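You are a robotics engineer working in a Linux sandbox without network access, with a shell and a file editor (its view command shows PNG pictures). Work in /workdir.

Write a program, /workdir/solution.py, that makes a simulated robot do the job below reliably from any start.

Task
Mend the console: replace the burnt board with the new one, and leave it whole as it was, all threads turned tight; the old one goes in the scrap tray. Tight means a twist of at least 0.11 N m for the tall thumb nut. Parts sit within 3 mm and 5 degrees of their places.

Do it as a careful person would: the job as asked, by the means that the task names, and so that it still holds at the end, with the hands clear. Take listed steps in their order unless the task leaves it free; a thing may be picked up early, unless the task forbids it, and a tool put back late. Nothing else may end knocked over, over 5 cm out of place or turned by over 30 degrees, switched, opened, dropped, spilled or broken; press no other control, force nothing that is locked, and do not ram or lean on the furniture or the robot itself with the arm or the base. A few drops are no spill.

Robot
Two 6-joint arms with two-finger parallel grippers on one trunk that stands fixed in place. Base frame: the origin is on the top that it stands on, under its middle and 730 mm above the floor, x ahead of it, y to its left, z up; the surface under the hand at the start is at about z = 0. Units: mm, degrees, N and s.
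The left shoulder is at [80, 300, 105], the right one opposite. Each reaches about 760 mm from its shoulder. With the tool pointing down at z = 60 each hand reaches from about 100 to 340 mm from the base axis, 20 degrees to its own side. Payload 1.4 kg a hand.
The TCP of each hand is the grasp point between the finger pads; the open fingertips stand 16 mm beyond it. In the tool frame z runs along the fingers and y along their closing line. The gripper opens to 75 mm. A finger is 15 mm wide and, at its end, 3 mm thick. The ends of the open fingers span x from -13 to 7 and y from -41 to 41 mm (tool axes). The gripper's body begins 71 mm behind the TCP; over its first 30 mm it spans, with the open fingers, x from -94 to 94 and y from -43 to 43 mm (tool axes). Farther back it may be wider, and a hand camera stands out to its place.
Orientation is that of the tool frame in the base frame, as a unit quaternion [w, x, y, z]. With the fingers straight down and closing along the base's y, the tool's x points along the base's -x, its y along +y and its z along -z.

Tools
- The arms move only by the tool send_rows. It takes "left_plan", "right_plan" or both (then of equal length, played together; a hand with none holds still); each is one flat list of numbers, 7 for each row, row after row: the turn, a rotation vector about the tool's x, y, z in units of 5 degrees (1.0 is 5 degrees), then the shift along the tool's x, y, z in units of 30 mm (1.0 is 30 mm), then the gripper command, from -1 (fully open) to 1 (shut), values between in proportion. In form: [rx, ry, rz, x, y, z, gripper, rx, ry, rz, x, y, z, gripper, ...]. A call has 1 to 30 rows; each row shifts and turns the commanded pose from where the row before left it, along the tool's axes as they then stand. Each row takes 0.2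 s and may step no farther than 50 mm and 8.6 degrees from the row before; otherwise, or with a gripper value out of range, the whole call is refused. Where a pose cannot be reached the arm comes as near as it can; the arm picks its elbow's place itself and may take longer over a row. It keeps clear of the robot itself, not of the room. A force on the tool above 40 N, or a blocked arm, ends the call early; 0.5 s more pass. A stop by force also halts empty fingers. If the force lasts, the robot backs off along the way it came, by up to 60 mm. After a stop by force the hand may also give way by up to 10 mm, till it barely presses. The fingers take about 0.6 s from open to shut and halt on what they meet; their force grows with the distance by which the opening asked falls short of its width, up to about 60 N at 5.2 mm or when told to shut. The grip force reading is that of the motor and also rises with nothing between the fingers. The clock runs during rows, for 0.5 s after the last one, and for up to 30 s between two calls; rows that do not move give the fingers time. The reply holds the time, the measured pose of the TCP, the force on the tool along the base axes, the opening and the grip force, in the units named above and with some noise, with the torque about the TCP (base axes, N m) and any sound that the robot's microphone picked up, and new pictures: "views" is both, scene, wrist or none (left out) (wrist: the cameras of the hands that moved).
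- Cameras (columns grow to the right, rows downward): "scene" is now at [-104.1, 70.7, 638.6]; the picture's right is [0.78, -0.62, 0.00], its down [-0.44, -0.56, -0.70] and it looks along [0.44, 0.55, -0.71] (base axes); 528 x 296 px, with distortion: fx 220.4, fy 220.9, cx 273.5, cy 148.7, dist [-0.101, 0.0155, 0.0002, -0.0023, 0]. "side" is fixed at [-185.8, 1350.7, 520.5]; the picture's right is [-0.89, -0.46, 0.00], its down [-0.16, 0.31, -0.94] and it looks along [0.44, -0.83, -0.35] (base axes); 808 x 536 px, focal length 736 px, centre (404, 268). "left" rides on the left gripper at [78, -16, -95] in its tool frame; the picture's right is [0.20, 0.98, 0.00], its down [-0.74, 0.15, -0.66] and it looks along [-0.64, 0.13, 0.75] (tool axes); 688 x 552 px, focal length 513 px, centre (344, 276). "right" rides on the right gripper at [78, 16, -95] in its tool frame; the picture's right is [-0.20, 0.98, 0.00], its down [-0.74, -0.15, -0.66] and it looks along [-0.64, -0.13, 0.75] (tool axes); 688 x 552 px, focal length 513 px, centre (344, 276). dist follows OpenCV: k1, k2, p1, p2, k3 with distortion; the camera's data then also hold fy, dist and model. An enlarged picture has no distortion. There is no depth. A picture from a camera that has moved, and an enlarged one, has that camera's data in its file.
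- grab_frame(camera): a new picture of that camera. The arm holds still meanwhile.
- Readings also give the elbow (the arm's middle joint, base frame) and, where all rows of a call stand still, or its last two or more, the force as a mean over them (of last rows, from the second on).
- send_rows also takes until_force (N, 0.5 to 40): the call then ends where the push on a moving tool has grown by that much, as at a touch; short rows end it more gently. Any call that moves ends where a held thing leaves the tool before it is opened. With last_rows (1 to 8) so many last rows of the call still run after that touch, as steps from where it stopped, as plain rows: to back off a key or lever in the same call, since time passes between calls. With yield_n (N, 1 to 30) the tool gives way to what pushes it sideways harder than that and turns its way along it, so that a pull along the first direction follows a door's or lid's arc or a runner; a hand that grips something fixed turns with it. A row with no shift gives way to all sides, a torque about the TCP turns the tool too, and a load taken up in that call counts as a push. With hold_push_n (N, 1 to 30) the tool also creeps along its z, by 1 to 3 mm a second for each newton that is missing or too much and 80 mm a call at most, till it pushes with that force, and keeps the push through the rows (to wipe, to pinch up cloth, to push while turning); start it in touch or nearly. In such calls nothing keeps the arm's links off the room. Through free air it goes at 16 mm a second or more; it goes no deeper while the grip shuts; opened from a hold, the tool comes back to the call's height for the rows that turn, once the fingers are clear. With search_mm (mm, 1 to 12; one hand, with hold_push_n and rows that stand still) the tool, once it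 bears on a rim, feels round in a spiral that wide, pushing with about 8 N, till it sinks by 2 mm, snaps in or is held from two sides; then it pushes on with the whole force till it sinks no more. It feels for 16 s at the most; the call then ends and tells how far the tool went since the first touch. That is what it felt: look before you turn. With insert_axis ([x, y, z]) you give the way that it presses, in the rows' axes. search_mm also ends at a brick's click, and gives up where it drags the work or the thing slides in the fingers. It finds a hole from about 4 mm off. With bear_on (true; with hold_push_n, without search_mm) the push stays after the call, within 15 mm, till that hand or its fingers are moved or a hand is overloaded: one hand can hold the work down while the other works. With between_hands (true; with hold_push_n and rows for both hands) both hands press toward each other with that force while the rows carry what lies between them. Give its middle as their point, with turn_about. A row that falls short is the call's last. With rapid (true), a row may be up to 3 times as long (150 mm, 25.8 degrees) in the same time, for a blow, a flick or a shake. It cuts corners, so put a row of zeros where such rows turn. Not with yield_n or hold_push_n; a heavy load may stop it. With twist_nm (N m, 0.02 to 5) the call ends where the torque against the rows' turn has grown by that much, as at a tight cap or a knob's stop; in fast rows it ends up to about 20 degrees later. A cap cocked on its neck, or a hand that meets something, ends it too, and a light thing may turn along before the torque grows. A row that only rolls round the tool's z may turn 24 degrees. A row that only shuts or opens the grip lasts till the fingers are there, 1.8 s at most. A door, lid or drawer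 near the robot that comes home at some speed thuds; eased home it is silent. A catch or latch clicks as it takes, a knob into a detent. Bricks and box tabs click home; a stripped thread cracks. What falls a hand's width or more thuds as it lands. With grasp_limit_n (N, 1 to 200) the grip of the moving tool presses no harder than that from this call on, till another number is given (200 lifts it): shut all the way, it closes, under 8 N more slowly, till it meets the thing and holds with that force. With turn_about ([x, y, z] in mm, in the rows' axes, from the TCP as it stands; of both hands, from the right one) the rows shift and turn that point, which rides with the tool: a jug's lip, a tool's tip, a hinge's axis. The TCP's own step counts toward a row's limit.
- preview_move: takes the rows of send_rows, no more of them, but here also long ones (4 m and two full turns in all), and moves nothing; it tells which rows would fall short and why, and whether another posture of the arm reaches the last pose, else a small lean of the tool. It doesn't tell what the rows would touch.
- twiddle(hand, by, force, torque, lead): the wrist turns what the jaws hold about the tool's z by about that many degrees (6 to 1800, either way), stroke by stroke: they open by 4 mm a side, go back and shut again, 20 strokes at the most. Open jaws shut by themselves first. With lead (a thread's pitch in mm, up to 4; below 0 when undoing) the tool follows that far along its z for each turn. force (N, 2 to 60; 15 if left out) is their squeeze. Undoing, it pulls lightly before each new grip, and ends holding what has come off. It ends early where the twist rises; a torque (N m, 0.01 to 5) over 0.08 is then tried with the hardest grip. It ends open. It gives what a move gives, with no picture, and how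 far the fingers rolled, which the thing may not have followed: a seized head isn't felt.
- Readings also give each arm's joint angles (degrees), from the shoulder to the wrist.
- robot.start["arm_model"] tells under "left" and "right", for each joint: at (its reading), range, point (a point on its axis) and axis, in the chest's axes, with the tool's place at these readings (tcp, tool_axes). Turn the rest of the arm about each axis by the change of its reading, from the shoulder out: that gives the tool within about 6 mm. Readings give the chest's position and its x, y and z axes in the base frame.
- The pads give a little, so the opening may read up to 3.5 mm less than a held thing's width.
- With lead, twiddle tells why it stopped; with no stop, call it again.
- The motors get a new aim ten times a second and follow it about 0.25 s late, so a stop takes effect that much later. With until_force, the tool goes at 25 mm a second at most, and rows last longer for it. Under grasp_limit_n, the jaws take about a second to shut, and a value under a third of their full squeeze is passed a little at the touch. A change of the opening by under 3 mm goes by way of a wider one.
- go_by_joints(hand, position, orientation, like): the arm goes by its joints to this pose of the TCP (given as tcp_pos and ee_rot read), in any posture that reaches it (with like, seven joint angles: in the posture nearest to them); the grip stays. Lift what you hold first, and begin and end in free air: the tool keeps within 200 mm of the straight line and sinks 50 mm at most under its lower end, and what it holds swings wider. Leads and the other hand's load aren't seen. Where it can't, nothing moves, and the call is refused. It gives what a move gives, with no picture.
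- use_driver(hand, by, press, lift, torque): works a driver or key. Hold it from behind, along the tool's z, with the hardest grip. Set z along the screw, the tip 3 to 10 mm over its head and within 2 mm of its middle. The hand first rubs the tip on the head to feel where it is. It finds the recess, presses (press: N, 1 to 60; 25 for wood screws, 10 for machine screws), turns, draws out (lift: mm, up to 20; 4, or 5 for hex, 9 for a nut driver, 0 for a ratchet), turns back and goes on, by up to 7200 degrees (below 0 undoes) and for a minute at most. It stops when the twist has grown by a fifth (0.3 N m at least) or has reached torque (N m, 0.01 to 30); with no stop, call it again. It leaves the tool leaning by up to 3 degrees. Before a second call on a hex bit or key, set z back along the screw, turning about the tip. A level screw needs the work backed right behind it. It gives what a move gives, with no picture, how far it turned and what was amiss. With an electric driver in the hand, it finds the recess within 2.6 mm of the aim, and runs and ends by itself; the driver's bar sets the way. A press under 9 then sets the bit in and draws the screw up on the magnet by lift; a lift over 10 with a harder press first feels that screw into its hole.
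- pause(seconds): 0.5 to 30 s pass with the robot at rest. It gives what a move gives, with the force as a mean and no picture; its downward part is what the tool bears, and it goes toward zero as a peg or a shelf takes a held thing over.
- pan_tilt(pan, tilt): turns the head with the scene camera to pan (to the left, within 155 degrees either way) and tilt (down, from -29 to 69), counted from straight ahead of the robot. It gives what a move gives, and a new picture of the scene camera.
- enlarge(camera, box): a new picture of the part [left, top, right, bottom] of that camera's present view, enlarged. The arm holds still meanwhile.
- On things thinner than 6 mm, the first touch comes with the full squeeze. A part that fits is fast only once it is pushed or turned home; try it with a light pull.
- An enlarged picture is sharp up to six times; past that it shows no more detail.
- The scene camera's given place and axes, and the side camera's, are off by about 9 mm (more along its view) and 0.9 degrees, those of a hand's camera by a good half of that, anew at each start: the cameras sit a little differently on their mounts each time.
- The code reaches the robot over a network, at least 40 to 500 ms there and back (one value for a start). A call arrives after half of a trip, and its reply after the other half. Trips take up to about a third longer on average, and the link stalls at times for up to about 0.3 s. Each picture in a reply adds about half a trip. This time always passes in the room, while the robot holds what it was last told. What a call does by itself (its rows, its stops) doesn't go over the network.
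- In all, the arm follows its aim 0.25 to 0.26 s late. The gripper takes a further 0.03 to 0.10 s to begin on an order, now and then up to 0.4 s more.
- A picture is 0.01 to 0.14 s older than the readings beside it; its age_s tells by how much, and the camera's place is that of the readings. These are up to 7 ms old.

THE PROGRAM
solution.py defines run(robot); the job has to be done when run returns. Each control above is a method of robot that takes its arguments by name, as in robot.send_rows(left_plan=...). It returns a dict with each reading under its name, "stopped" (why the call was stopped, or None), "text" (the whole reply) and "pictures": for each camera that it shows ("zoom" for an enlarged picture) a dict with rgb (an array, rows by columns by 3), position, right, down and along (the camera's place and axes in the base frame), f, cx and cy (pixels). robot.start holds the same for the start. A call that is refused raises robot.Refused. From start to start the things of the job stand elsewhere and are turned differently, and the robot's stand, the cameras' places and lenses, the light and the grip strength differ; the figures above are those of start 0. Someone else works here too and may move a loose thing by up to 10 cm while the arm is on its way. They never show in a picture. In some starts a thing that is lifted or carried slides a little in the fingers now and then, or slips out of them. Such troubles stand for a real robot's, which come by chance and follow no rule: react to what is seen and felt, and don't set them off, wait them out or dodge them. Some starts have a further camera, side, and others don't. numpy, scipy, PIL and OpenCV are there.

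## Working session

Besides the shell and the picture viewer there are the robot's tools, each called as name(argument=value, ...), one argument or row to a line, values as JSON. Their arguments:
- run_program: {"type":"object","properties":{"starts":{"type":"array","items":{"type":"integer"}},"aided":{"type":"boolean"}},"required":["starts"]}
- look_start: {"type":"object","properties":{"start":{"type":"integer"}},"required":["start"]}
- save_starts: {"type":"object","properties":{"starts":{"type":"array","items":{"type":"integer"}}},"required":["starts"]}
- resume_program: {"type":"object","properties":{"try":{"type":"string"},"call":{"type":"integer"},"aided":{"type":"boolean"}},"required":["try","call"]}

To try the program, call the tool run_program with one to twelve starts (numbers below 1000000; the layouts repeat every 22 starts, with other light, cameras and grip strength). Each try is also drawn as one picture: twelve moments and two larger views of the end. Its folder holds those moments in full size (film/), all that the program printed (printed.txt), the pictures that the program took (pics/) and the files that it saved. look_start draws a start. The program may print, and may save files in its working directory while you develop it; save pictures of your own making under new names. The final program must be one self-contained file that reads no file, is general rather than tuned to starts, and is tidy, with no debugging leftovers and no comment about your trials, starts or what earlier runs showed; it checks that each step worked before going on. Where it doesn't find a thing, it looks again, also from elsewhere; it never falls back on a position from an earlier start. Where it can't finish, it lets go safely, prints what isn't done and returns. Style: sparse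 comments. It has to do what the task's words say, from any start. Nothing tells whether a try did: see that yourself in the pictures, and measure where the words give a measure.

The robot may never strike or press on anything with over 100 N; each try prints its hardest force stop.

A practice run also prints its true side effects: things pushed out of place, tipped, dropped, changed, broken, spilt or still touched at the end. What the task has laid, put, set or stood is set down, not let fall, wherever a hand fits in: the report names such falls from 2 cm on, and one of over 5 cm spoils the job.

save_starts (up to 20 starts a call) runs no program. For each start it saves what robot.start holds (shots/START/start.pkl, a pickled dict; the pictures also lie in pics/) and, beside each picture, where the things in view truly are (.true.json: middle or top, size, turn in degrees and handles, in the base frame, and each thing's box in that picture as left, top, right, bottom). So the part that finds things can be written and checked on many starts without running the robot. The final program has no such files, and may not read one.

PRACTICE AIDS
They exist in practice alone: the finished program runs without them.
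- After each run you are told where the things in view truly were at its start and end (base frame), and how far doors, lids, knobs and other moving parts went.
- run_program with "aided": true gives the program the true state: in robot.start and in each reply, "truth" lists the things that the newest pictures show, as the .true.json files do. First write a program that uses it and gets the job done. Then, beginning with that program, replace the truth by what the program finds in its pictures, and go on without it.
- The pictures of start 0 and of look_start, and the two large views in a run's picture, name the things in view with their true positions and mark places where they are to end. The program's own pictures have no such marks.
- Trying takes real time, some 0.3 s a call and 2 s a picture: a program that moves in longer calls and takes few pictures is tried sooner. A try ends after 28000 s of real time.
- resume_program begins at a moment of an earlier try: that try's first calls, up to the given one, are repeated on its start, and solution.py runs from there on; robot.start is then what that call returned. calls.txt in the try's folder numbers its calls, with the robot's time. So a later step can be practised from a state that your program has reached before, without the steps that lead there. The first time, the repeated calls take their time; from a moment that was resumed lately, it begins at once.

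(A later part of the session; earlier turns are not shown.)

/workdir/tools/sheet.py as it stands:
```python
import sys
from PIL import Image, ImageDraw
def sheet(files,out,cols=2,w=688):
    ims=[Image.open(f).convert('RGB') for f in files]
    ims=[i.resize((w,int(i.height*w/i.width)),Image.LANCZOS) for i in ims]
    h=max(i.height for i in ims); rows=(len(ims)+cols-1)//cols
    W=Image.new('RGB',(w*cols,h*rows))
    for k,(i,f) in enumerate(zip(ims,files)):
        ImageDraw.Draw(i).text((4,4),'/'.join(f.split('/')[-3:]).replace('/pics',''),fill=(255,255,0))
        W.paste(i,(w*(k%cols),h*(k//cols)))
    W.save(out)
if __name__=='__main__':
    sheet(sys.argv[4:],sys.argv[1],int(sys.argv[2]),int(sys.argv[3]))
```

```bash
cd /workdir && grep -v "joints allow" runs/016_start12/log.txt | cut -c1-190 | sed -n '1,400p' | awk 'NR>0' | head -175
```

```text
   0.0 c0 STEP 0 find the parts
   1.0 c2  mount [-0.1 -7.6  6.  -0.4 -0.  -0.5]
   6.6 c3     mv go 18 [ 18.4 525.5 150.6  99.8   0.5   0.4] err [-1.7 -1.   0.6 -0.4  0.5 -0.2] F [0.1 1.9 1.3] M -0.01 gap 75.1
  10.0 c7   spot top shell [323.7 234.9  30.  -97.5] 0.8
  12.8 c9   spot new board [ 335.5 -109.5    6.   -96.4] 0.71
  12.8 c9   spot scrap tray [306.8 421.    6.  -96.5] 0.71
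  12.8 c9   spot top shell [ 319.   235.3   30.  -100.1] 0.81
  12.8 c9   spot scrap tray [298.9 427.6   6.   89. ] 0.85
  16.0 c11 STEP 1 plan
  16.0 c11  spot for top shell [360.  20.   6.   0.]
  16.0 c11 STEP 2 take the cartridge out
  16.0 c11  spot for cartridge [460. 440.   6. -90.]
  24.6 c13     mv go 33 [336.2 232.4 125.4 -99.9   2.    0.3] err [-6.4  1.3 -2.6 -0.3  2.   0.2] F [ 1.9 -0.8  0.7] M 0.0 gap 75.1
  24.6 c14   fit#0 top shell 0.94 [ 13.5 -14.8   0.5  -1.5   0.9  -1.4]
  24.6 c14   see top shell [ 304.2  222.6   29.9 -101.5] 19.5 bend [-0.8 -1.6]
  26.3 c15     mv go 2 [ 328.3  216.2  127.3 -101.9   -0.1    0.8] err [ 0.6 -1.6 -0.6 -0.8 -0.1 -0.4] F [ 2.3 -0.9  0.3] M 0.0 gap 75.1
  26.3 c16   fit#1 top shell 0.94 [ 1.   4.4 -0.1  0.7 -0.2 -0.3]
  26.3 c16   see top shell [ 307.3  221.3   30.  -101.8] 3.4 bend [-0.7 -0.9]
  28.5 c17     mv go 4 [ 330.2  216.2   99.7 -101.4    0.2   -0.1] err [-0.6 -0.2 -0.3  0.1  0.2  0.4] F [0.6 1.1 1.2] M -0.03 gap 33.8
  28.5 c18   fit#2 top shell 0.68 [-0.1 -1.6 -0.  -0.4  0.1  0.3]
  28.5 c18   see top shell [ 305.8  221.8   30.  -101.5] 1.6 bend [-0.7 -0.9]
  31.0 c19     mv go 4 [ 330.3  215.3   85.9 -101.8   -0.3   -0.3] err [ 1.  -1.7 -0.1  0.3 -0.3 -0.2] F [-0.8  0.8  1.3] M 0.04 gap 33.8
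  32.1 c20     mv settle 1 [ 328.6  217.4   85.2 -101.6   -0.2   -0.2] err [-0.7  0.4 -0.8  0.2 -0.2 -0.1] F [ 2.1 -1.1  0.6] M 0.02 gap 33.8
  33.1 c21     mv settle 1 [ 328.3  217.8   85.  -101.4    0.4   -0.3] err [-1.   0.8 -1.   0.3  0.4  0.1] F [-2.   1.3 -1.3] M 0.03 gap 33.8
  34.2 c22     mv settle 1 [ 331.3  216.1   86.3 -101.7   -0.4    0.1] err [ 2.  -0.9  0.3 -0.1 -0.4 -0.2] F [-0.5 -0.4 -1.1] M 0.03 gap 33.8
  36.4 c23    grip (0, 40) 13.3 [ 331.1  216.    86.6 -101.4   -0.4    0.1]
  37.7 c24     mv go 3 [ 330.1  217.2   87.1 -101.4    0.     0.1] err [-1.   1.2 -7.5 -0.   0.4  0. ] F [-0.7  0.8 -3.8] M 0.03 gap 13.3
  39.2 c25   ! send_rows {'heard': 'pop'}
  39.2 c25     mv go 4 [ 330.9  215.4  102.1 -101.6   -0.4    0.2] err [-0.2 -0.6 -0.5 -0.2  0.  -0.2] F [ 0.1 -0.2 -1.8] M -0.04 gap 13.3
  41.5 c26     mv go 8 [ 330.4  214.   139.7 -101.7   -0.4    0.1] err [-0.7 -2.  -1.9 -0.   0.  -0.3] F [-1.8  1.8 -2.2] M -0.04 gap 13.3
  44.6 c27     mv go 12 [457.  439.8  98.8 -88.7   0.2  -0. ] err [-5.   0.4 -0.8  0.   0.6  1.2] F [-0.2 -0.3 -0.7] M 0.01 gap 13.3
  44.6 c28   fit#3 cartridge 0.66 [-0.4  0.9 -0.8 -0.4  1.4 -1.4]
  46.7 c29     mv go 3 [462.9 440.8  86.2 -88.9  -1.2   0.8] err [ 2.3  0.1  2.8  0.5 -0.4 -0.3] F [0.5 0.4 1.3] M 0.01 gap 13.3
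  48.1 c30     mv touch 1 [463.4 441.   83.1 -88.6  -1.4   1.5] err [ 2.8  0.3 -0.1 -0.1 -0.6 -0. ] F [ 0.2 -0.6  0.3] M 0.0 gap 13.3
  49.6 c31     mv touch 1 [461.9 438.7  80.7 -88.8  -1.    1.4] err [ 1.3 -2.   0.5 -0.1 -0.2 -0.3] F [2.3 0.7 0.4] M 0.0 gap 13.3
  51.1 c32     mv touch 1 [459.2 440.5  75.4 -88.6  -0.6   1.4] err [-1.4 -0.2 -1.8 -0.1  0.1 -0. ] F [3.7 0.5 0.8] M 0.01 gap 13.3
  52.6 c33     mv touch 1 [459.2 440.8  74.8 -88.6  -0.6   1.5] err [-1.4  0.1  0.6 -0.2  0.2 -0. ] F [ 1.5 -0.5  2.4] M 0.02 gap 13.3
  54.1 c34     mv touch 1 [460.1 438.4  74.5 -88.9  -0.5   1.3] err [-0.5 -2.3  3.3  0.1  0.3 -0.3] F [0.4 0.  2.6] M -0.01 gap 13.3
  54.1 c34    touch -0.9100408829815905
  56.5 c36    grip (29.5,) 29.3 [460.2 438.2  75.  -89.   -0.6   1.2]
  58.0 c37     mv go 4 [462.  438.9 106.6 -89.   -1.    1.1] err [ 1.8  0.7  1.6  0.1 -0.4  0. ] F [-3.  -0.3 -1.4] M -0.01 gap 29.3
  58.0 c38   fit#4 cartridge 0.87 [ 0.1  3.1 -1.5  0.2  0.3  1.3]
  58.0 c38   see cartridge [462.  437.1   3.6 -89. ] 3.2 bend [-0.9 -0.6]
  58.0 c38 STEP 3 take the top shell off
  61.6 c39     mv go 11 [ 330.   214.5  113.3 -102.3   -0.4    0.4] err [ 0.7 -2.5  1.3 -0.4 -0.4 -0.8] F [ 3.  -1.   1.4] M -0.04 gap 75.1
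  61.6 c40   fit#5 top shell 0.88 [ 0.5  1.5  0.  -0.2 -0.2 -0.1]
  61.6 c40   see top shell [ 307.5  221.2   29.9 -101.6] 1.8 bend [-0.7 -0.8]
  63.9 c41     mv go 4 [ 330.4  217.9   84.1 -101.4    0.2   -0.2] err [-0.6  1.5  0.2  0.2  0.2  0.2] F [-0.3 -0.6  1.1] M -0.01 gap 51.5
  65.0 c42     mv settle 1 [ 331.6  215.7   82.5 -101.6    0.1   -0. ] err [ 0.6 -0.7 -1.4  0.1  0.1  0. ] F [-0.1  0.7  0.6] M 0.0 gap 51.5
  65.0 c43   fit#6 top shell 0.60 [ 0.7 -0.5 -0.5 -0.2 -0.1  0.1]
  65.0 c43   see top shell [ 306.9  220.7   29.4 -101.5] 0.8 bend [-0.7 -0.8]
  67.5 c44     mv go 4 [ 331.1  215.8   70.3 -101.6    0.1   -0. ] err [ 0.7 -0.1  0.9  0.   0.1 -0.1] F [0.  0.5 0.7] M -0.02 gap 51.5
  69.3 c45    grip (0, 200) 31.3 [ 330.5  215.6   69.7 -101.6    0.2    0. ]
  70.4 c46   ! send_rows {'heard': 'pop'}
  70.4 c46     mv go 2 [ 329.3  216.5   74.7 -101.4    0.6   -0.1] err [-1.2  0.9 -3.   0.1  0.4  0.2] F [ 0.6  0.1 -2.3] M 0.01 gap 31.3
  71.7 c47     mv go 3 [ 327.9  217.2   82.3 -101.6    0.7   -0.3] err [-2.6  1.6 -3.4  0.3  0.5  0. ] F [ 0.1 -0.1 -2.6] M -0.02 gap 31.3
  73.0 c48     mv go 3 [ 328.   217.4   91.  -101.6    0.9   -0.4] err [-2.5  1.8 -3.7  0.4  0.8  0. ] F [ 0.1  0.4 -2.7] M -0.04 gap 31.3
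  77.5 c49     mv go 19 [360.   47.4  78.4  -0.2  -0.5  -0.4] err [-0.3  3.3  7.1  0.6 -0.5 -0.1] F [ 2.  -0.9 -0.6] M -0.02 gap 31.3
  77.5 c50   fit#7 top shell 0.78 [ 0.1  0.1  0.3 -0.1 -0.2 -0. ]
  79.8 c51     mv go 5 [360.   45.6  51.6   0.1  -0.2  -0.4] err [-0.3  1.7 -2.4  0.4 -0.3  0.2] F [ 0.6  0.3 -0.9] M -0.03 gap 31.3
  81.3 c52     mv touch 1 [359.9  43.5  47.8  -0.1   0.2   0. ] err [-0.4 -0.4 -0.8 -0.   0.  -0. ] F [0.  1.6 1. ] M 0.06 gap 31.3
  82.8 c53     mv touch 1 [361.7  44.4  47.6  -0.1   0.2   0.3] err [ 1.4  0.5  2.  -0.2  0.  -0. ] F [0.2 0.3 1.3] M -0.01 gap 31.3
  84.3 c54     mv touch 1 [360.9  43.3  46.5  -0.2   0.1   0.4] err [ 0.6 -0.6  3.9 -0.4 -0.1 -0.1] F [ 2.8 -0.6  6.5] M -0.03 gap 31.3
  84.3 c54    touch 0.4911744006044856
  86.8 c56    grip (47.5,) 47.3 [361.2  44.1  47.2  -0.1   0.2   0.4]
  88.3 c57     mv go 4 [362.2  43.   74.7  -0.2   0.2   0.4] err [ 1.  -1.1 -2.5 -0.   0.  -0.1] F [-0.4 -0.7 -1.2] M -0.01 gap 47.3
  88.3 c58   fit#8 top shell 0.95 [ 0.1  0.1  0.4 -0.4  0.4 -0. ]
  88.3 c58   see top shell [361.2  19.7   6.8  -0.2] 0.8 bend [-0.1 -0.9]
  88.3 c58 STEP 4 undo the thumb nut
  93.3 c59     mv go 18 [ 280.   242.4   85.1 -103.8    0.2    0.2] err [-3.1 -1.5 -0.4 -0.2  0.2  0.3] F [ 0.8 -1.8 -0.2] M 0.0 gap 50.2
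  93.3 c60   fit#9 console 0.81 [-1.  -0.7  0.1 -0.2  0.5  0.5]
  93.3 c60   see console [ 306.6  221.1    5.8 -101. ] 0.8 bend [-0.6 -1.1]
  95.4 c61     mv go 3 [ 282.2  244.2   63.9 -104.1    0.6    0.2] err [-0.3  0.  -1.  -0.2  0.6 -0.4] F [-0.3 -0.8  1. ] M 0.05 gap 38.3
  95.4 c62   fit#10 console 0.76 [-0.7 -1.  -0.1 -0.2  0.3 -0.2]
  95.4 c62   see console [ 305.7  221.6    5.9 -101.2] 1.0 bend [-0.9 -1.3]
  97.7 c63     mv go 4 [ 282.4  243.6   50.3 -104.     0.     0.1] err [ 0.6 -1.2 -0.7 -0.1  0.  -0.1] F [-0.2  0.4  0.9] M -0.03 gap 38.3
  98.8 c64     mv settle 1 [ 281.   246.1   50.9 -103.6    0.2   -0.1] err [-0.8  1.3 -0.1  0.1  0.2  0.2] F [ 2.7 -2.3 -0.9] M 0.02 gap 38.3
 100.1 c65     mv settle 1 [ 282.   244.6   51.5 -103.8   -0.4    0.2] err [ 0.2 -0.2  0.5 -0.2 -0.4  0. ] F [ 1.5  0.2 -0.6] M 0.01 gap 38.3
 102.0 c66    grip (0, 30) 18.0 [ 282.6  244.4   51.3 -103.8   -0.5    0.2]
 103.8 c67     mv stroke 4 [282.3 245.3  51.2 -84.8   0.3  -0.5] err [-0.3  0.9 -0.1  0.5  0.3 -0.8] F [-3.   0.9  0.2] M -0.04 gap 17.8
 110.0 c68     mv stroke 25 [278.2 240.7  49.9  74.8   1.1   0.7] err [-4.4 -3.7 -1.4 -0.7  1.1 -1.2] F [ 1.  -2.2  0.3] M -0.05 gap 17.8
 111.8 c69     mv push 3 [277.3 240.   50.6  75.    1.3   0.8] err [-0.9 -0.7 -6.3 -0.   0.2  0.3] F [-0.9 -1.3 -7.2] M -0.05 gap 17.8
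 114.2 c71    grip (40,) 40.0 [278.2 239.6  50.2  74.8   1.1   0.9]
 117.1 c72     mv stroke 11 [ 275.5  240.8   57.5 -101.4    0.1    0. ] err [-2.8  1.2  1.3  0.1  0.   4. ] F [ 1.7 -0.3  0.3] M 0.02 gap 40.0
 118.2 c73     mv settle 1 [ 278.6  239.4   49.7 -106.1    0.3   -0.1] err [ 0.3 -0.2 -0.5  0.1  0.3 -0.6] F [-0.1  0.6  0.5] M 0.02 gap 40.0
 120.5 c74    grip (0,) 17.5 [ 281.   237.6   48.8 -106.6   -0.2    0.2]
 122.3 c75     mv stroke 4 [283.2 238.7  49.1 -86.5  -0.4  -0.3] err [ 2.2  1.1  0.3  0.2 -0.4 -0.8] F [-1.3  0.9 -0.3] M -0.06 gap 17.5
 128.5 c76     mv stroke 25 [279.4 244.6  48.3  73.7  -0.1  -2. ] err [-1.6  7.  -0.5  2.  -0.  -0.6] F [1.7 2.2 1.3] M -0.02 gap 17.5
 130.4 c77     mv push 3 [278.5 244.9  48.7  73.7   0.1  -2. ] err [-0.9  0.3 -6.6  0.   0.2  0. ] F [ -0.7  -0.2 -10.1] M -0.06 gap 17.5
 132.7 c79    grip (40,) 39.4 [279.5 244.8  48.1  73.7  -0.1  -2.2]
 135.6 c80     mv stroke 11 [ 276.5  245.6   53.8 -100.1    0.2   -0.1] err [-3.1  0.5 -0.3  0.2  0.1  3.9] F [2.2 0.4 1. ] M 0.02 gap 39.4
 136.7 c81     mv settle 1 [ 280.   244.6   48.8 -104.7   -0.     0. ] err [ 0.4 -0.5  0.7 -0.1  0.  -0.7] F [0.4 0.6 0.5] M 0.02 gap 39.4
 138.6 c82    grip (0,) 18.0 [ 282.5  243.6   47.7 -105.2   -0.5    0.3]
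 140.5 c83     mv stroke 4 [282.4 245.3  48.4 -84.7  -0.3  -0.6] err [-0.1  1.7  0.7  0.6 -0.3 -0.5] F [-1.9  1.3 -0.1] M -0.09 gap 17.8
 146.6 c84     mv stroke 25 [278.1 240.6  47.   74.7   0.4   0.7] err [-4.4 -3.  -0.7 -0.7  0.4 -1. ] F [ 1.6 -2.1 -0.5] M -0.04 gap 17.8
 148.5 c85     mv push 3 [277.4 240.7  47.5  74.8   0.7   0.7] err [-0.7  0.1 -6.5 -0.   0.3  0.1] F [-0.3 -1.9 -9.5] M -0.03 gap 17.8
 150.9 c87    grip (40,) 40.0 [278.2 239.6  47.   74.6   0.4   0.8]
 153.8 c88     mv stroke 11 [ 275.4  241.6   52.6 -101.2    0.1    0.2] err [-2.9  1.6 -0.4 -0.1  0.1  4.2] F [ 1.8 -0.5 -0.2] M 0.03 gap 40.0
 154.9 c89     mv settle 1 [ 277.8  240.9   47.  -106.1    0.     0.1] err [-0.5  0.9  0.  -0.1  0.  -0.7] F [0.3 0.7 1.6] M -0.03 gap 40.0
 155.9 c90     mv settle 1 [ 279.8  239.5   45.7 -105.8   -0.1   -0. ] err [ 1.5 -0.5 -1.3  0.  -0.1 -0.5] F [-0.9  1.3 -0.5] M -0.02 gap 40.0
 157.0 c91     mv settle 1 [ 279.8  239.7   48.2 -105.5   -0.5    0.2] err [ 1.5 -0.3  1.2 -0.2 -0.5 -0.2] F [-0.4  0.4 -1.2] M -0.01 gap 40.0
 158.1 c92     mv settle 1 [ 278.8  239.1   48.1 -105.3   -0.4    0. ] err [ 0.5 -0.9  1.1 -0.  -0.4  0.1] F [-0.8  1.9 -0.3] M -0.04 gap 40.0
 160.2 c93    grip (0,) 17.6 [ 280.4  238.8   47.5 -105.3   -0.5   -0.2]
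 162.1 c94     mv stroke 4 [282.4 238.9  47.4 -85.9   0.1  -0.4] err [ 2.   0.1 -0.1  0.4  0.1 -0.3] F [-2.2  1.9 -0.2] M -0.05 gap 17.6
 168.3 c95     mv stroke 25 [278.9 244.7  46.5  74.1   0.5  -1.6] err [-1.5  5.9 -1.   1.6  0.5 -0.4] F [1.6 1.2 0.2] M -0.02 gap 17.6
 170.2 c96     mv push 3 [278.2 244.9  47.1  74.8   0.6  -1.7] err [-0.7  0.2 -6.4  0.1  0.1  0.7] F [-0.1 -1.1 -9.7] M 0.02 gap 17.6
 172.5 c98    grip (40,) 39.6 [279.2 245.3  46.5  74.8   0.4  -1.7]
 175.4 c99     mv stroke 11 [275.2 247.   52.3 -99.7   0.4  -0.1] err [-4.   2.  -0.1  0.2  0.3  4.4] F [ 1.7 -0.2  0.9] M 0.02 gap 39.6
 176.5 c100     mv settle 1 [ 279.8  244.8   45.7 -104.8    0.3    0. ] err [ 0.6 -0.2 -0.7 -0.   0.3 -0.7] F [-0.8 -0.5  1.4] M 0.03 gap 39.6
 178.6 c101    grip (0,) 18.2 [ 281.9  242.9   44.3 -105.1   -0.2    0.2]
 180.5 c102     mv stroke 4 [282.5 244.3  44.9 -84.6  -0.2  -0.8] err [ 0.6  1.4  0.6  0.8 -0.2 -0.2] F [-2.1  2.  -0.1] M -0.03 gap 18.2
 186.6 c103     mv stroke 25 [277.9 241.5  43.5  74.7   0.7   0. ] err [-4.  -1.4 -0.8 -0.1  0.7 -0.8] F [ 0.9 -1.4 -0.3] M -0.03 gap 18.2
 188.5 c104     mv push 3 [277.1 241.5  44.2  75.    1.2   0.1] err [-0.8  0.  -6.3 -0.   0.4  0.3] F [-0.4 -2.2 -9.4] M -0.06 gap 18.2
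 190.9 c106    grip (40,) 40.1 [278.3 240.9  43.7  74.9   0.9   0.2]
 193.8 c107     mv stroke 11 [ 273.8  241.3   50.1 -100.7   -0.1   -0. ] err [-4.3  0.5  0.4  0.1 -0.2  4.5] F [ 1.5 -0.7  0.1] M 0.04 gap 40.1
 194.8 c108     mv settle 1 [ 278.3  241.1   44.2 -105.5   -0.1   -0. ] err [ 0.2  0.3  0.5  0.  -0.1 -0.3] F [ 0.8 -0.1  1. ] M -0.01 gap 40.1
 196.9 c109    grip (0,) 17.8 [ 281.3  240.    42.6 -105.7   -0.9    0.3]
 198.8 c110     mv stroke 4 [282.2 240.1  42.9 -85.5  -0.3   0.1] err [ 0.9  0.1  0.3 -0.1 -0.3 -0.4] F [-1.2  0.9 -0.3] M -0.03 gap 17.8
 204.9 c111     mv stroke 25 [279.  243.9  41.9  74.3   0.6  -1.3] err [-2.3  3.9 -0.7  1.2  0.6 -0.5] F [1.5 0.8 0.9] M -0.02 gap 17.8
 207.0 c112     mv push 3 [278.  244.6  42.5  74.5   0.9  -1.3] err [-1.   0.7 -6.4  0.   0.3  0.2] F [-1.2 -1.1 -9.7] M -0.02 gap 17.8
 209.3 c114    grip (40,) 40.0 [278.7 244.4  42.1  74.5   0.6  -1.4]
 212.3 c115     mv stroke 11 [ 252.1  267.6   51.7 -100.3    5.3   -5.7] err [-26.6  23.6   3.6   5.9   5.1   4.3] F [-0.8  4.2  3.3] M 0.12 gap 39.6
 213.4 c116     mv settle 1 [ 251.3  268.2   48.9 -103.     5.9   -6.1] err [-27.4  24.2   6.8   6.1   5.9   1.6] F [-2.4  4.7  5.6] M 0.17 gap 39.4
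 214.6 c117     mv settle 1 [ 251.6  268.    48.5 -103.2    5.9   -6.2] err [-27.1  24.    6.4   6.3   5.9   1.5] F [-5.3  6.9  5.8] M 0.19 gap 39.2
 215.6 c118     mv settle 1 [ 251.7  267.8   48.6 -103.6    5.8   -6.6] err [-27.   23.8   6.5   6.6   5.9   1.1] F [-6.   8.4  5. ] M 0.11 gap 39.2
 216.7 c119     mv settle 1 [ 252.   267.9   48.8 -103.6    5.7   -6.6] err [-26.7  23.9   6.7   6.7   5.8   1.1] F [-5.6  7.8  2.4] M 0.17 gap 39.2
 219.0 c120    grip (0,) 0.0 [ 268.5  246.9   43.5 -105.8    2.2   -1.4]
 221.1 c121     mv stroke 4 [266.9 242.9  44.  -85.4   0.6   0.4] err [-1.6 -4.   0.5 -0.4  0.6 -1.1] F [-3.6  1.3  0. ] M -0.03 gap 0.0
 227.2 c122     mv stroke 25 [287.4 232.1  49.5  74.4  -4.2   4. ] err [ 18.9 -14.8   6.   -4.   -4.3  -1.2] F [ 4.3 -3.1 -0.6] M -0.05 gap 0.0
 229.1 c123     mv push 3 [293.3 229.8  59.4  74.2  -5.4   4.4] err [ 5.9 -2.3  2.9 -0.4 -1.2 -0.2] F [-0.1 -0.1 -1.5] M 0.01 gap 0.0
 230.2 c124     mv go 2 [299.9 228.8  69.8  74.1  -6.6   4.5] err [ 6.6 -1.   2.4 -0.1 -1.2 -0.1] F [-0.5  0.2 -1. ] M 0.04 gap 0.0
 231.7 c125     mv go 4 [299.8 228.9  86.6  73.9  -7.1   4.6] err [ 6.5 -0.9  2.2 -0.1 -1.7 -0.2] F [ 0.8  0.  -1.7] M 0.04 gap 0.0
 231.7 c125  spot for thumb nut [480. 160.   6.  90.]
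 234.5 c126     mv go 10 [477.6 149.5  72.8  85.8  -1.1   1.3] err [ -1.5 -10.7  12.   -1.4  -1.7  -1.7] F [ 0.5 -1.2  0.5] M -0.03 gap 0.0
 234.5 c127   fit#11 thumb nut NONE
 237.2 c128     mv go 6 [483.2 154.8  48.6  86.6  -0.7   0.7] err [ 4.1 -5.4  4.8 -0.8 -1.2 -0.8] F [ 0.8 -0.1  0.4] M -0.04 gap 0.0
 238.7 c129     mv touch 1 [478.4 158.4  46.2  87.    0.6   0.1] err [-0.7 -1.8  0.6 -0.2  0.  -0.4] F [-0.5 -0.1  0.8] M -0.01 gap 0.0
 240.3 c130     mv touch 1 [479.5 159.2  42.8  87.2   0.4   0.1] err [ 0.4 -1.   0.2 -0.2 -0.1 -0.2] F [ 0.  -0.3  1. ] M -0.02 gap 0.0
 241.8 c131     mv touch 1 [479.5 159.2  39.3  87.3   0.3   0.1] err [ 0.4 -1.  -0.3 -0.2 -0.3 -0.1] F [ 0.1 -0.2  0.9] M -0.02 gap 0.0
 243.3 c132     mv touch 1 [479.1 159.6  35.8  87.3   0.3   0.1] err [-0.  -0.6 -0.8 -0.2 -0.3 -0.1] F [ 0.3 -0.1  1.2] M -0.02 gap 0.0
 244.8 c133     mv touch 1 [478.5 159.8  32.4  87.6   0.8   0.1] err [-0.6 -0.4 -1.2 -0.1  0.3  0.1] F [-1.6  0.2  0.7] M 0.0 gap 0.0
 246.2 c134     mv touch 1 [479.8 160.7  32.3  86.7   0.4  -0. ] err [ 0.7  0.5  1.7 -0.1 -0.1 -0.8] F [ 1.3 -0.5  0.9] M 0.05 gap 0.0
 247.7 c135     mv touch 1 [478.9 158.9  28.5  87.4   0.5  -0.1] err [-0.2 -1.3  0.9  0.  -0.1 -0. ] F [-0.1  0.3  1.3] M -0.05 gap 0.0
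 249.2 c136     mv touch 1 [479.5 161.1  24.7  87.1   0.5  -0.1] err [ 0.4  0.9  0.1  0.  -0.1 -0.4] F [ 0.4 -0.4  1.3] M 0.01 gap 0.0
 250.7 c137     mv touch 1 [479.1 159.1  21.9  87.3   0.7  -0.1] err [-0.  -1.1  0.3  0.   0.1 -0.1] F [0.2 0.  1.1] M -0.02 gap 0.0
 252.2 c138     mv touch 1 [479.6 161.1  21.   87.6   0.8  -0.2] err [0.5 0.9 2.4 0.1 0.2 0.2] F [ 1.7 -0.3  3.2] M 0.0 gap 0.0
 252.2 c138    touch None
 252.2 c138 END
```

View /workdir/runs/016_start12/film.png

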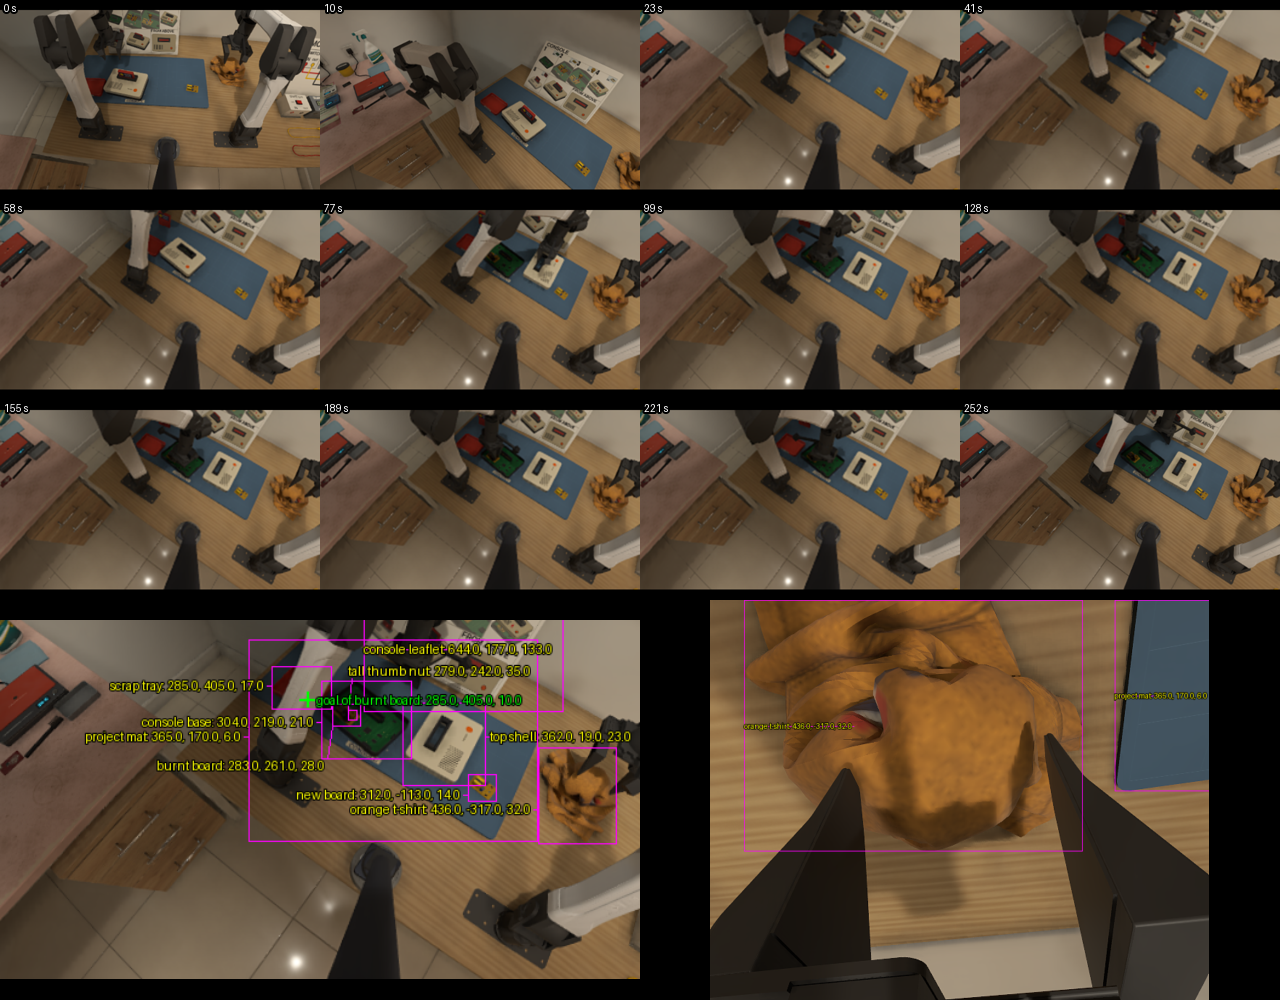

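```bash
cd /workdir; for s in 5 20; do echo == $s; grep -v "joints allow" runs/016_start$s/log.txt | sed -n '/STEP 4/,$p' | grep -v "mv settle\|mv touch\|stroke 4 " | cut -c1-160 | head -62; done; cat runs/016_start0/log.txt | cut -c1-120
```

```text
== 5
  79.3 c55 STEP 4 undo the thumb nut
  83.9 c56     mv go 17 [321.3 273.2  86.1 -95.   -0.4   0.1] err [-0.2 -0.3  1.5 -0.1 -0.4  0.8] F [ 1.6 -1.1  1. ] M 0.01 gap 50.5
  83.9 c57   fit#9 console 0.73 [-4.2 -2.1  3.9  0.3  0.2  0.8]
  83.9 c57   see console [ 333.3  246.9    8.3 -126.4] 4.7 bend [-1.2  1.9]
  86.8 c58     mv go 3 [320.5 277.7  67.2 -95.4   0.5  -0.2] err [-1.  -0.3 -0.2  0.2  0.6 -0.4] F [ 0.1 -1.3  0.7] M 0.04 gap 38.4
  86.8 c59   fit#10 console 0.70 [-0.4 -0.2 -0.8 -0.3  0.  -0.1]
  86.8 c59   see console [ 333.6  247.1    7.7 -126.5] 0.4 bend [-1.4  1.7]
  89.5 c60     mv go 4 [322.9 278.1  53.2 -95.1  -0.3   0.2] err [ 1.1 -0.1  0.4 -0.2 -0.3  0. ] F [-0.3 -0.4  2.2] M -0.04 gap 38.4
  94.4 c64    grip (0, 30) 18.6 [322.7 278.1  54.9 -94.6  -0.5   0.2]
 102.2 c66     mv stroke 25 [323.8 278.   52.7  84.6  -0.2   0.1] err [ 1.1 -0.1 -2.2 -0.1 -0.2 -0.6] F [ 2.  -0.3 -0.1] M -0.02 gap 18.6
 104.0 c67     mv push 3 [322.5 277.9  53.2  85.    0.2   0.1] err [-1.3 -0.1 -6.5 -0.1  0.4  0.4] F [ -1.4  -2.6 -10. ] M -0.01 gap 18.6
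 106.3 c69    grip (40,) 39.5 [323.  277.8  52.3  85.   -0.1   0.1]
 109.1 c70     mv stroke 11 [320.9 279.2  58.2 -90.2   0.1   0.2] err [-2.   1.5  0.  -0.4 -0.   4.7] F [1.7 0.4 0.2] M 0.0 gap 39.5
 114.1 c74    grip (0,) 18.6 [321.7 277.5  53.3 -94.7   0.1  -0.3]
 122.0 c76     mv stroke 25 [323.2 276.5  51.2  84.7  -0.4   0.1] err [ 1.5 -1.  -2.1 -0.1 -0.4 -0.4] F [ 2.6 -0.9  0.2] M -0.08 gap 17.9
 123.8 c77     mv push 3 [322.3 276.2  51.9  85.3  -0.1   0. ] err [-0.9 -0.3 -6.3  0.   0.3  0.7] F [ -0.3  -1.7 -10.2] M -0.03 gap 17.9
 126.0 c79    grip (40,) 39.9 [322.8 275.9  50.8  85.2  -0.1  -0. ]
 128.9 c80     mv stroke 11 [319.8 275.9  56.8 -90.8   0.1  -0.1] err [-3.1  0.1 -0.1 -0.  -0.   4.5] F [2.3 0.  1.8] M 0.02 gap 39.9
 135.0 c85    grip (0,) 17.9 [322.  275.8  50.1 -95.3   0.6  -0.1]
 142.9 c87     mv stroke 25 [323.7 278.4  48.8  84.5  -0.4  -0.7] err [ 1.7  2.6 -1.3  0.7 -0.4 -0.2] F [2.8 1.  0.4] M -0.04 gap 17.9
 144.7 c88     mv push 3 [322.5 278.6  49.2  85.   -0.   -0.8] err [-1.2  0.2 -6.6  0.1  0.4  0.5] F [-0.9 -1.  -9.8] M 0.0 gap 17.9
 146.9 c90    grip (40,) 39.9 [323.2 278.   48.4  84.8  -0.2  -1. ]
 149.7 c91     mv stroke 11 [320.5 280.   54.9 -90.   -0.1  -0.2] err [-2.8  1.6  0.4  0.1 -0.2  4.7] F [ 2.2 -0.6  0.3] M 0.02 gap 39.9
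 153.2 c93    grip (0,) 17.9 [322.1 278.6  50.2 -95.5   0.1  -0.3]
 161.1 c95     mv stroke 25 [323.2 275.6  48.6  84.5   0.1   0.7] err [ 1.1 -3.  -1.6 -0.7  0.1 -0.8] F [ 1.7 -1.7 -0.6] M -0.04 gap 17.9
 163.0 c96     mv push 3 [322.2 275.4  49.2  84.8   0.5   0.7] err [-1.  -0.2 -6.4  0.   0.3  0.3] F [ -1.2  -2.3 -10. ] M -0.05 gap 17.9
 165.2 c98    grip (40,) 39.9 [322.9 275.2  48.6  84.8   0.3   0.7]
 168.0 c99     mv stroke 11 [321.5 274.6  53.6 -91.1  -0.    0.3] err [-1.3 -0.6 -0.9 -0.4 -0.1  4.3] F [ 2.   0.4 -0.4] M -0.01 gap 39.9
 171.0 c101    grip (0,) 17.9 [321.9 275.7  47.4 -96.2   0.1   0.1]
 178.9 c103     mv stroke 25 [323.8 278.6  45.1  84.2  -0.4  -0.7] err [ 1.9  2.9 -2.3  0.8 -0.4 -0.5] F [2.3 0.4 0.3] M -0.04 gap 17.9
 180.7 c104     mv push 3 [322.8 278.9  45.7  84.3  -0.1  -0.7] err [-1.   0.3 -6.4  0.   0.3  0.2] F [ 0.  -1.1 -9.3] M -0.03 gap 17.9
 182.9 c106    grip (40,) 39.9 [319.6 277.8  45.   84.1   0.5  -0.6]
 185.7 c107     mv stroke 11 [321.  280.7  50.8 -90.2  -0.3  -0.7] err [-2.2  2.   0.1  0.6 -0.4  4.4] F [ 2.5 -0.4 -0.2] M 0.01 gap 39.9
 192.2 c112    grip (0,) 17.9 [322.  282.3  47.2 -95.    0.   -1.2]
 200.0 c114     mv stroke 25 [322.5 273.4  46.2  85.2  -0.6   2.5] err [ 0.5 -8.9 -1.  -2.5 -0.6 -0.9] F [ 1.4 -1.   3.2] M -0.05 gap 17.9
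 201.8 c115     mv push 3 [321.7 272.2  46.9  85.4  -0.3   2.6] err [-0.8 -1.2 -6.3 -0.2  0.3  0.2] F [-0.7 -1.4 -7.6] M -0.03 gap 17.9
 204.0 c117    grip (40,) 39.9 [322.4 271.2  45.6  85.2  -0.6   3. ]
 206.9 c118     mv stroke 11 [316.5 270.3  44.3 -92.3   0.7   0.8] err [-5.8 -1.7 -7.8 -0.9  0.7  3.8] F [ 2.6 -0.1  0.8] M 0.0 gap 39.9
 212.9 c123    grip (0,) 17.9 [321.  272.1  45.9 -95.8   0.2  -0.2]
 221.0 c125     mv stroke 25 [324.  279.8  43.7  83.6  -0.6  -2.1] err [ 3.   7.7 -2.2  2.1 -0.6 -0.3] F [2.  2.6 2.1] M -0.07 gap 17.9
 222.8 c126     mv push 3 [323.  280.   44.3  83.9  -0.3  -2.3] err [-1.   0.2 -6.4  0.2  0.3  0.3] F [-0.9 -0.1 -9.1] M -0.03 gap 17.9
 225.0 c128    grip (40,) 39.5 [316.7 280.3  43.4  83.7   1.2  -2.3]
 227.8 c129     mv stroke 11 [314.9 298.9  51.5 -82.5  -0.2  -4.2] err [-8.8 18.4  2.2  4.  -0.9 11.8] F [-0.8  2.9  1.8] M 1.13 gap 39.5
 237.7 c134    grip (0,) 17.9 [327.4 300.8  50.4 -88.4  -2.3  -5.9]
 246.1 c136     mv stroke 25 [333.4 292.9  46.8  88.7  -1.1   1.8] err [ 6.  -7.9 -3.6 -1.8 -1.2 -1.5] F [ 2.4 -0.1  0.1] M 0.0 gap 0.0
 247.9 c137     mv push 3 [335.8 291.9  52.   88.6  -1.4   1.9] err [ 2.4 -1.  -1.8 -0.1 -0.2 -0.1] F [-0.7 -0.  -1.6] M 0.06 gap 0.0
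 249.0 c138     mv go 2 [338.6 292.   57.6  88.6  -1.6   2. ] err [ 2.8  0.1 -2.4 -0.1 -0.2 -0.1] F [-0.8  0.4 -1. ] M 0.02 gap 0.0
 250.4 c139     mv go 4 [338.9 291.7  73.3  88.6  -1.4   2.1] err [ 3.1 -0.2 -3.7 -0.2  0.  -0.1] F [-0.6 -0.2 -1.8] M 0.0 gap 0.0
 250.4 c139  spot for thumb nut [380. 500.   6.  90.]
 253.5 c140     mv go 11 [380.2 494.6  52.1 120.9   1.4   1.7] err [  1.   -5.  -10.5  -1.6   0.8  -0.9] F [0.  0.2 2. ] M -0.02 gap 0.0
 253.5 c141   fit#11 thumb nut NONE
 255.4 c142     mv go 2 [379.4 495.9  41.5 121.3   1.1   1. ] err [ 0.2 -3.7 -4.1 -0.9  0.5 -0.5] F [2.5 1.8 0.1] M 0.01 gap 0.0
 265.3 c149    touch None
 265.3 c149 END
== 20
  83.4 c57 STEP 4 undo the thumb nut
  88.2 c58     mv go 18 [ 334.1  245.3   88.5 -100.9   -0.4   -0.1] err [-1.5  0.5  3.3  0.  -0.3  0.5] F [ 1.9 -0.8  0.2] M 0.04 gap 50.2
  88.2 c59   fit#9 console 0.80 [-0.6 -0.7  0.1 -0.5  0.2  0.6]
  88.2 c59   see console [363.7 227.3   5.5 -89. ] 0.6 bend [1.3 0.8]
  90.0 c60     mv go 3 [ 332.9  245.3   64.2 -101.4    0.5   -0.2] err [-2.5  0.5 -0.4  0.2  0.5 -0.7] F [-0.5 -0.6  0.8] M 0.0 gap 38.2
  92.1 c63   fit#10 console 0.75 [ 0.5  0.1  0.  -0.1 -0.1 -0.2]
  92.1 c63   see console [363.9 226.9   5.6 -89.1] 0.5 bend [1.4 0.7]
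  94.2 c64     mv go 4 [ 334.2  244.8   48.9 -100.8    0.2   -0. ] err [-1.4  0.3 -1.8  0.   0.2  0.1] F [-0.3  0.3  1.6] M -0.01 gap 38.2
  98.1 c67    grip (0, 30) 18.4 [ 335.7  244.3   49.9 -100.6   -0.1    0.1]
 106.0 c69     mv stroke 25 [334.6 245.   52.   78.    0.    0.2] err [-1.1  0.7  2.1 -0.2  0.  -0.6] F [1.3 0.  1.1] M -0.02 gap 18.3
 107.8 c70     mv push 3 [333.2 244.9  52.5  78.2   0.3   0.1] err [-1.4 -0.1 -6.5  0.1  0.2  0.2] F [ -1.1  -1.1 -10.4] M -0.06 gap 18.3
 110.5 c72    grip (40,) 40.4 [334.2 244.8  51.7  78.1   0.    0.1]
 113.5 c73     mv stroke 11 [332.9 244.6  57.5 -98.9  -0.1   0.5] err [-1.1 -0.2 -0.4 -0.5  0.   2.5] F [ 2.4 -0.8 -0.6] M 0.04 gap 40.4
 117.8 c76    grip (0,) 18.4 [ 335.2  245.2   51.7 -101.     0.1   -0. ]
 125.7 c78     mv stroke 25 [334.7 245.   54.   78.   -0.1   0.1] err [-0.5 -0.2  2.3 -0.1 -0.2 -0.8] F [0.9 0.5 0.7] M -0.06 gap 17.8
 127.6 c79     mv push 3 [333.4 245.   54.6  78.2   0.2   0. ] err [-1.3  0.  -6.4  0.   0.3  0.2] F [-0.9 -1.4 -7.9] M -0.03 gap 17.8
 129.8 c81    grip (40,) 39.8 [333.5 244.9  54.   78.    0.1  -0. ]
 132.7 c82     mv stroke 11 [331.4 244.1  61.5 -96.9   0.1   0. ] err [-2.2 -0.4  1.5 -0.1  0.2  4.6] F [ 2.3 -0.9  0.4] M 0.03 gap 39.8
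 135.5 c84    grip (0,) 17.8 [ 335.5  244.2   53.2 -101.9   -0.2    0. ]
 144.1 c86     mv stroke 25 [334.5 244.4  55.3  77.8  -0.3  -0.2] err [-1.   0.2  2.1  0.2 -0.3 -0.7] F [1.3 1.1 1.6] M -0.04 gap 17.6
 145.9 c87     mv push 3 [333.2 244.2  56.4  77.8  -0.   -0.3] err [-1.3 -0.2 -5.9  0.   0.3 -0. ] F [-0.6 -1.2 -9.6] M -0.04 gap 17.6
 148.6 c89    grip (40,) 39.6 [334.1 243.6  55.2  77.7  -0.2  -0.2]
 151.4 c90     mv stroke 11 [331.2 244.3  63.  -97.2  -0.3   0.1] err [-2.5  0.9  1.6 -0.2 -0.2  4.5] F [ 1.8 -0.5  0.3] M 0.02 gap 39.6
 156.7 c94    grip (0,) 17.7 [ 334.1  242.9   55.7 -101.7   -0.5   -0. ]
 164.6 c96     mv stroke 25 [334.2 244.3  57.6  78.1  -0.5  -0.6] err [ 0.1  1.4  1.9  0.6 -0.5 -0.1] F [1.9 1.4 1.8] M -0.03 gap 17.7
 166.4 c97     mv push 3 [333.  244.9  58.1  78.7  -0.1  -0.7] err [-1.2  0.6 -6.5  0.   0.3  0.6] F [ -1.1  -1.2 -10.3] M -0.05 gap 17.7
 168.6 c99    grip (40,) 39.8 [333.8 244.   57.4  78.5  -0.3  -0.8]
 171.5 c100     mv stroke 11 [330.  245.3  66.4 -97.   -0.1  -0. ] err [-3.8  1.   3.  -0.  -0.   4.5] F [ 2.  -0.1  0.5] M 0.01 gap 39.8
 176.4 c104    grip (0,) 17.6 [ 334.4  244.    58.4 -101.4   -0.3   -0.1]
 184.3 c106     mv stroke 25 [334.3 243.6  59.9  77.8  -0.1  -0.2] err [-0.1 -0.4  1.5  0.2 -0.1 -0.6] F [1.6 1.2 2.5] M -0.06 gap 17.6
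 186.1 c107     mv push 3 [332.8 243.3  60.7  78.2   0.2  -0.1] err [-1.5 -0.3 -6.2 -0.1  0.3  0.4] F [ -1.4  -0.7 -10.2] M -0.05 gap 17.6
 188.3 c109    grip (40,) 39.6 [333.5 242.8  60.1  78.   -0.   -0.3]
 191.2 c110     mv stroke 11 [329.4 243.3  67.6 -97.3   0.    0.1] err [-4.   0.5  1.5 -0.2  0.2  4.5] F [1.5 0.2 1.1] M 0.02 gap 39.6
 194.1 c112    grip (0,) 17.6 [ 334.5  241.1   58.2 -102.5   -0.1    0.1]
 201.9 c114     mv stroke 25 [334.2 244.9  60.5  77.2  -0.5  -0.8] err [-0.3  3.8  2.3  0.8 -0.5 -0.6] F [1.3 1.7 3. ] M -0.05 gap 17.6
 203.8 c115     mv push 3 [333.1 245.1  61.1  77.4  -0.1  -0.9] err [-1.1  0.2 -6.4  0.1  0.4  0.2] F [-1.  -0.8 -9.3] M -0.02 gap 17.6
 206.0 c117    grip (40,) 39.6 [333.3 245.2  60.4  77.3  -0.1  -1.1]
 208.9 c118     mv stroke 11 [330.8 246.3  66.3 -96.7   0.1   0. ] err [-2.7  0.9 -0.1 -0.1  0.2  4.5] F [ 2.3 -0.6  0.2] M -0.05 gap 39.6
 212.8 c121    grip (0,) 17.7 [ 334.9  245.9   59.9 -101.3   -0.1   -0. ]
 220.7 c123     mv stroke 25 [333.9 243.9  61.7  78.3  -0.1   0.2] err [-1.  -2.   1.8 -0.2 -0.1 -0.6] F [ 1.4 -0.   1. ] M -0.06 gap 17.7
 222.3 c124   ! send_rows {'stopped': 'stopped in row 5 (left hand): the held thing left the tool; the commanded pose is now the measured one', 'stopped in row 
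 222.3 c124     mv push 3 [335.3 243.2  69.3  78.4  -0.5   0.3] err [ 1.4 -0.7  0.6 -0.  -0.3  0.1] F [ 0.6  0.3 -1. ] M 0.02 gap 0.0
 223.3 c125     mv go 2 [336.9 242.6  77.6  78.2  -0.9   0.3] err [ 1.6 -0.6  0.3 -0.  -0.5 -0.2] F [ 0.2 -0.7 -2. ] M 0.03 gap 0.0
 224.7 c126     mv go 4 [336.  242.5  94.1  78.2  -0.9   0.3] err [ 0.7 -0.7 -0.2 -0.  -0.5 -0.2] F [ 0.   0.7 -1.6] M -0.02 gap 0.0
 224.7 c126  spot for thumb nut [260. 400.   6.  60.]
 227.8 c127     mv go 11 [255.  398.9  62.   48.7   1.    0.2] err [-5.1 -1.3  2.3 -0.4  1.   0.1] F [-0.2 -0.1  0.5] M 0.05 gap 0.0
 227.8 c128   fit#11 thumb nut NONE
 229.8 c129     mv go 4 [260.9 399.   41.2  48.5   0.2  -0.2] err [ 0.8 -1.2 -1.5  0.   0.2 -0.1] F [0.  0.  0.9] M 0.0 gap 0.0
 241.3 c137    touch -12.449810036945191
 243.5 c139    grip (34.2,) 33.9 [267.2 395.8  23.7  48.4  -1.6   1. ]
 244.9 c140     mv go 4 [268.9 396.6  54.4  48.3  -2.1   0.5] err [ 1.7  0.8  0.7  0.4 -0.4 -0.1] F [ 0.5  0.9 -1.8] M 0.0 gap 34.0
 244.9 c141   fit#12 thumb nut NONE
 244.9 c141   see thumb nut [260.3 400.   -6.4  59.9] None bend [1.4 0.7]
 244.9 c141 STEP 5 put the burnt board in the scrap tray
 251.5 c142     mv go 26 [325.2 281.4  75.4 -89.1   1.3  -0.2] err [-5.7  1.  -2.2  0.2  1.3  0. ] F [-0.2  0.8  0.9] M 0.04 gap 49.9
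 251.5 c143   fit#13 console 0.66 [-0.8 -4.  -1.2 -0.5  0.2 -0.3]
 251.5 c143   see console [359.9 227.7   4.3 -89.4] 4.1 bend [1.4 0.7]
 253.8 c144     mv go 3 [328.4 280.3  56.8 -89.5  -0.3   0.1] err [ 1.2 -1.1  1.5 -0.1 -0.3 -0.1] F [-0.1  0.1  0.3] M 0.0 gap 40.0
 255.9 c147   fit#14 console 0.62 [ 0.7  2.4  0.6 -0.2  0.1 -0. ]
 255.9 c147   see console [362.3 227.    5.  -89.5] 2.5 bend [1.4 0.7]
 258.3 c148     mv go 4 [332.  280.6  43.2 -89.5  -0.4  -0.1] err [ 2.3 -0.1  1.2  0.1 -0.4 -0. ] F [-0.2  0.5  0.9] M -0.04 gap 40.0
 261.1 c150    grip (0, 40) 19.1 [328.6 280.7  42.3 -89.5   0.3   0. ]
   0.0 c0 STEP 0 find the parts
   1.0 c2  mount [ 3.3 -2.9  6.2  0.2  0.3 -0.1]
   7.1 c3     mv go 18 [ 19.  524.1 150.   98.9   0.3   0. ] err [-1.1 -2.4  0.  -0.   0.3 -1.1] F [0.3 2.4 1.3] M -0.01
  11.4 c7   spot top shell [395.5 303.4  30.  -93.5] 0.69
  14.3 c9   spot new board [ 383.4  107.4    6.  -122.9] 0.7
  14.3 c9   spot scrap tray None 0
  14.3 c9   spot top shell [405.5 305.6  30.  -93.3] 0.74
  14.3 c9   spot scrap tray [ 54.7 247.9   6.  126.9] 0.48
  20.2 c10     mv go 18 [288.4 296.3 148.7   1.3   0.6   0.6] err [-1.6 -3.7 -1.3 -0.6  0.6  1.3] F [-1.8  0.4 -1.7] M 0
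  23.8 c14   spot top shell [399.3 302.1  30.  -96.1] 0.7
  23.8 c14   spot scrap tray None 0
  23.8 c14   spot top shell [ 155.1  393.2   30.  -136.4] 0.64
  23.8 c14   spot scrap tray [ 66.4 251.3   6.  -53.2] 0.47
  28.7 c15     mv go 13 [141.8  74.3 157.1 -69.2  -0.4   2. ] err [ 3.1 -9.6  7.1 -2.  -0.4  0.8] F [ 1.3 -2.1  1.8] M 0
  32.9 c19   spot top shell [425.7 230.3  30.    7.3] 0.45
  32.9 c19   spot scrap tray None 0
  32.9 c19   spot top shell [ 154.7  360.1   29.9 -146.2] 0.58
  32.9 c19   spot scrap tray [122.6 207.6   6.  -18.6] 0.45
  32.9 c19 END
```

```bash
cd /workdir && python3 tools/sheet.py view/a.png 4 480 runs/016_start0/pics/*_zoom.png runs/016_start12/fit/009.jpg runs/016_start12/fit/010.jpg runs/016_start5/fit/009.jpg runs/016_start20/fit/010.jpg runs/016_start20/fit/014.jpg
```

```text
(no output)
```

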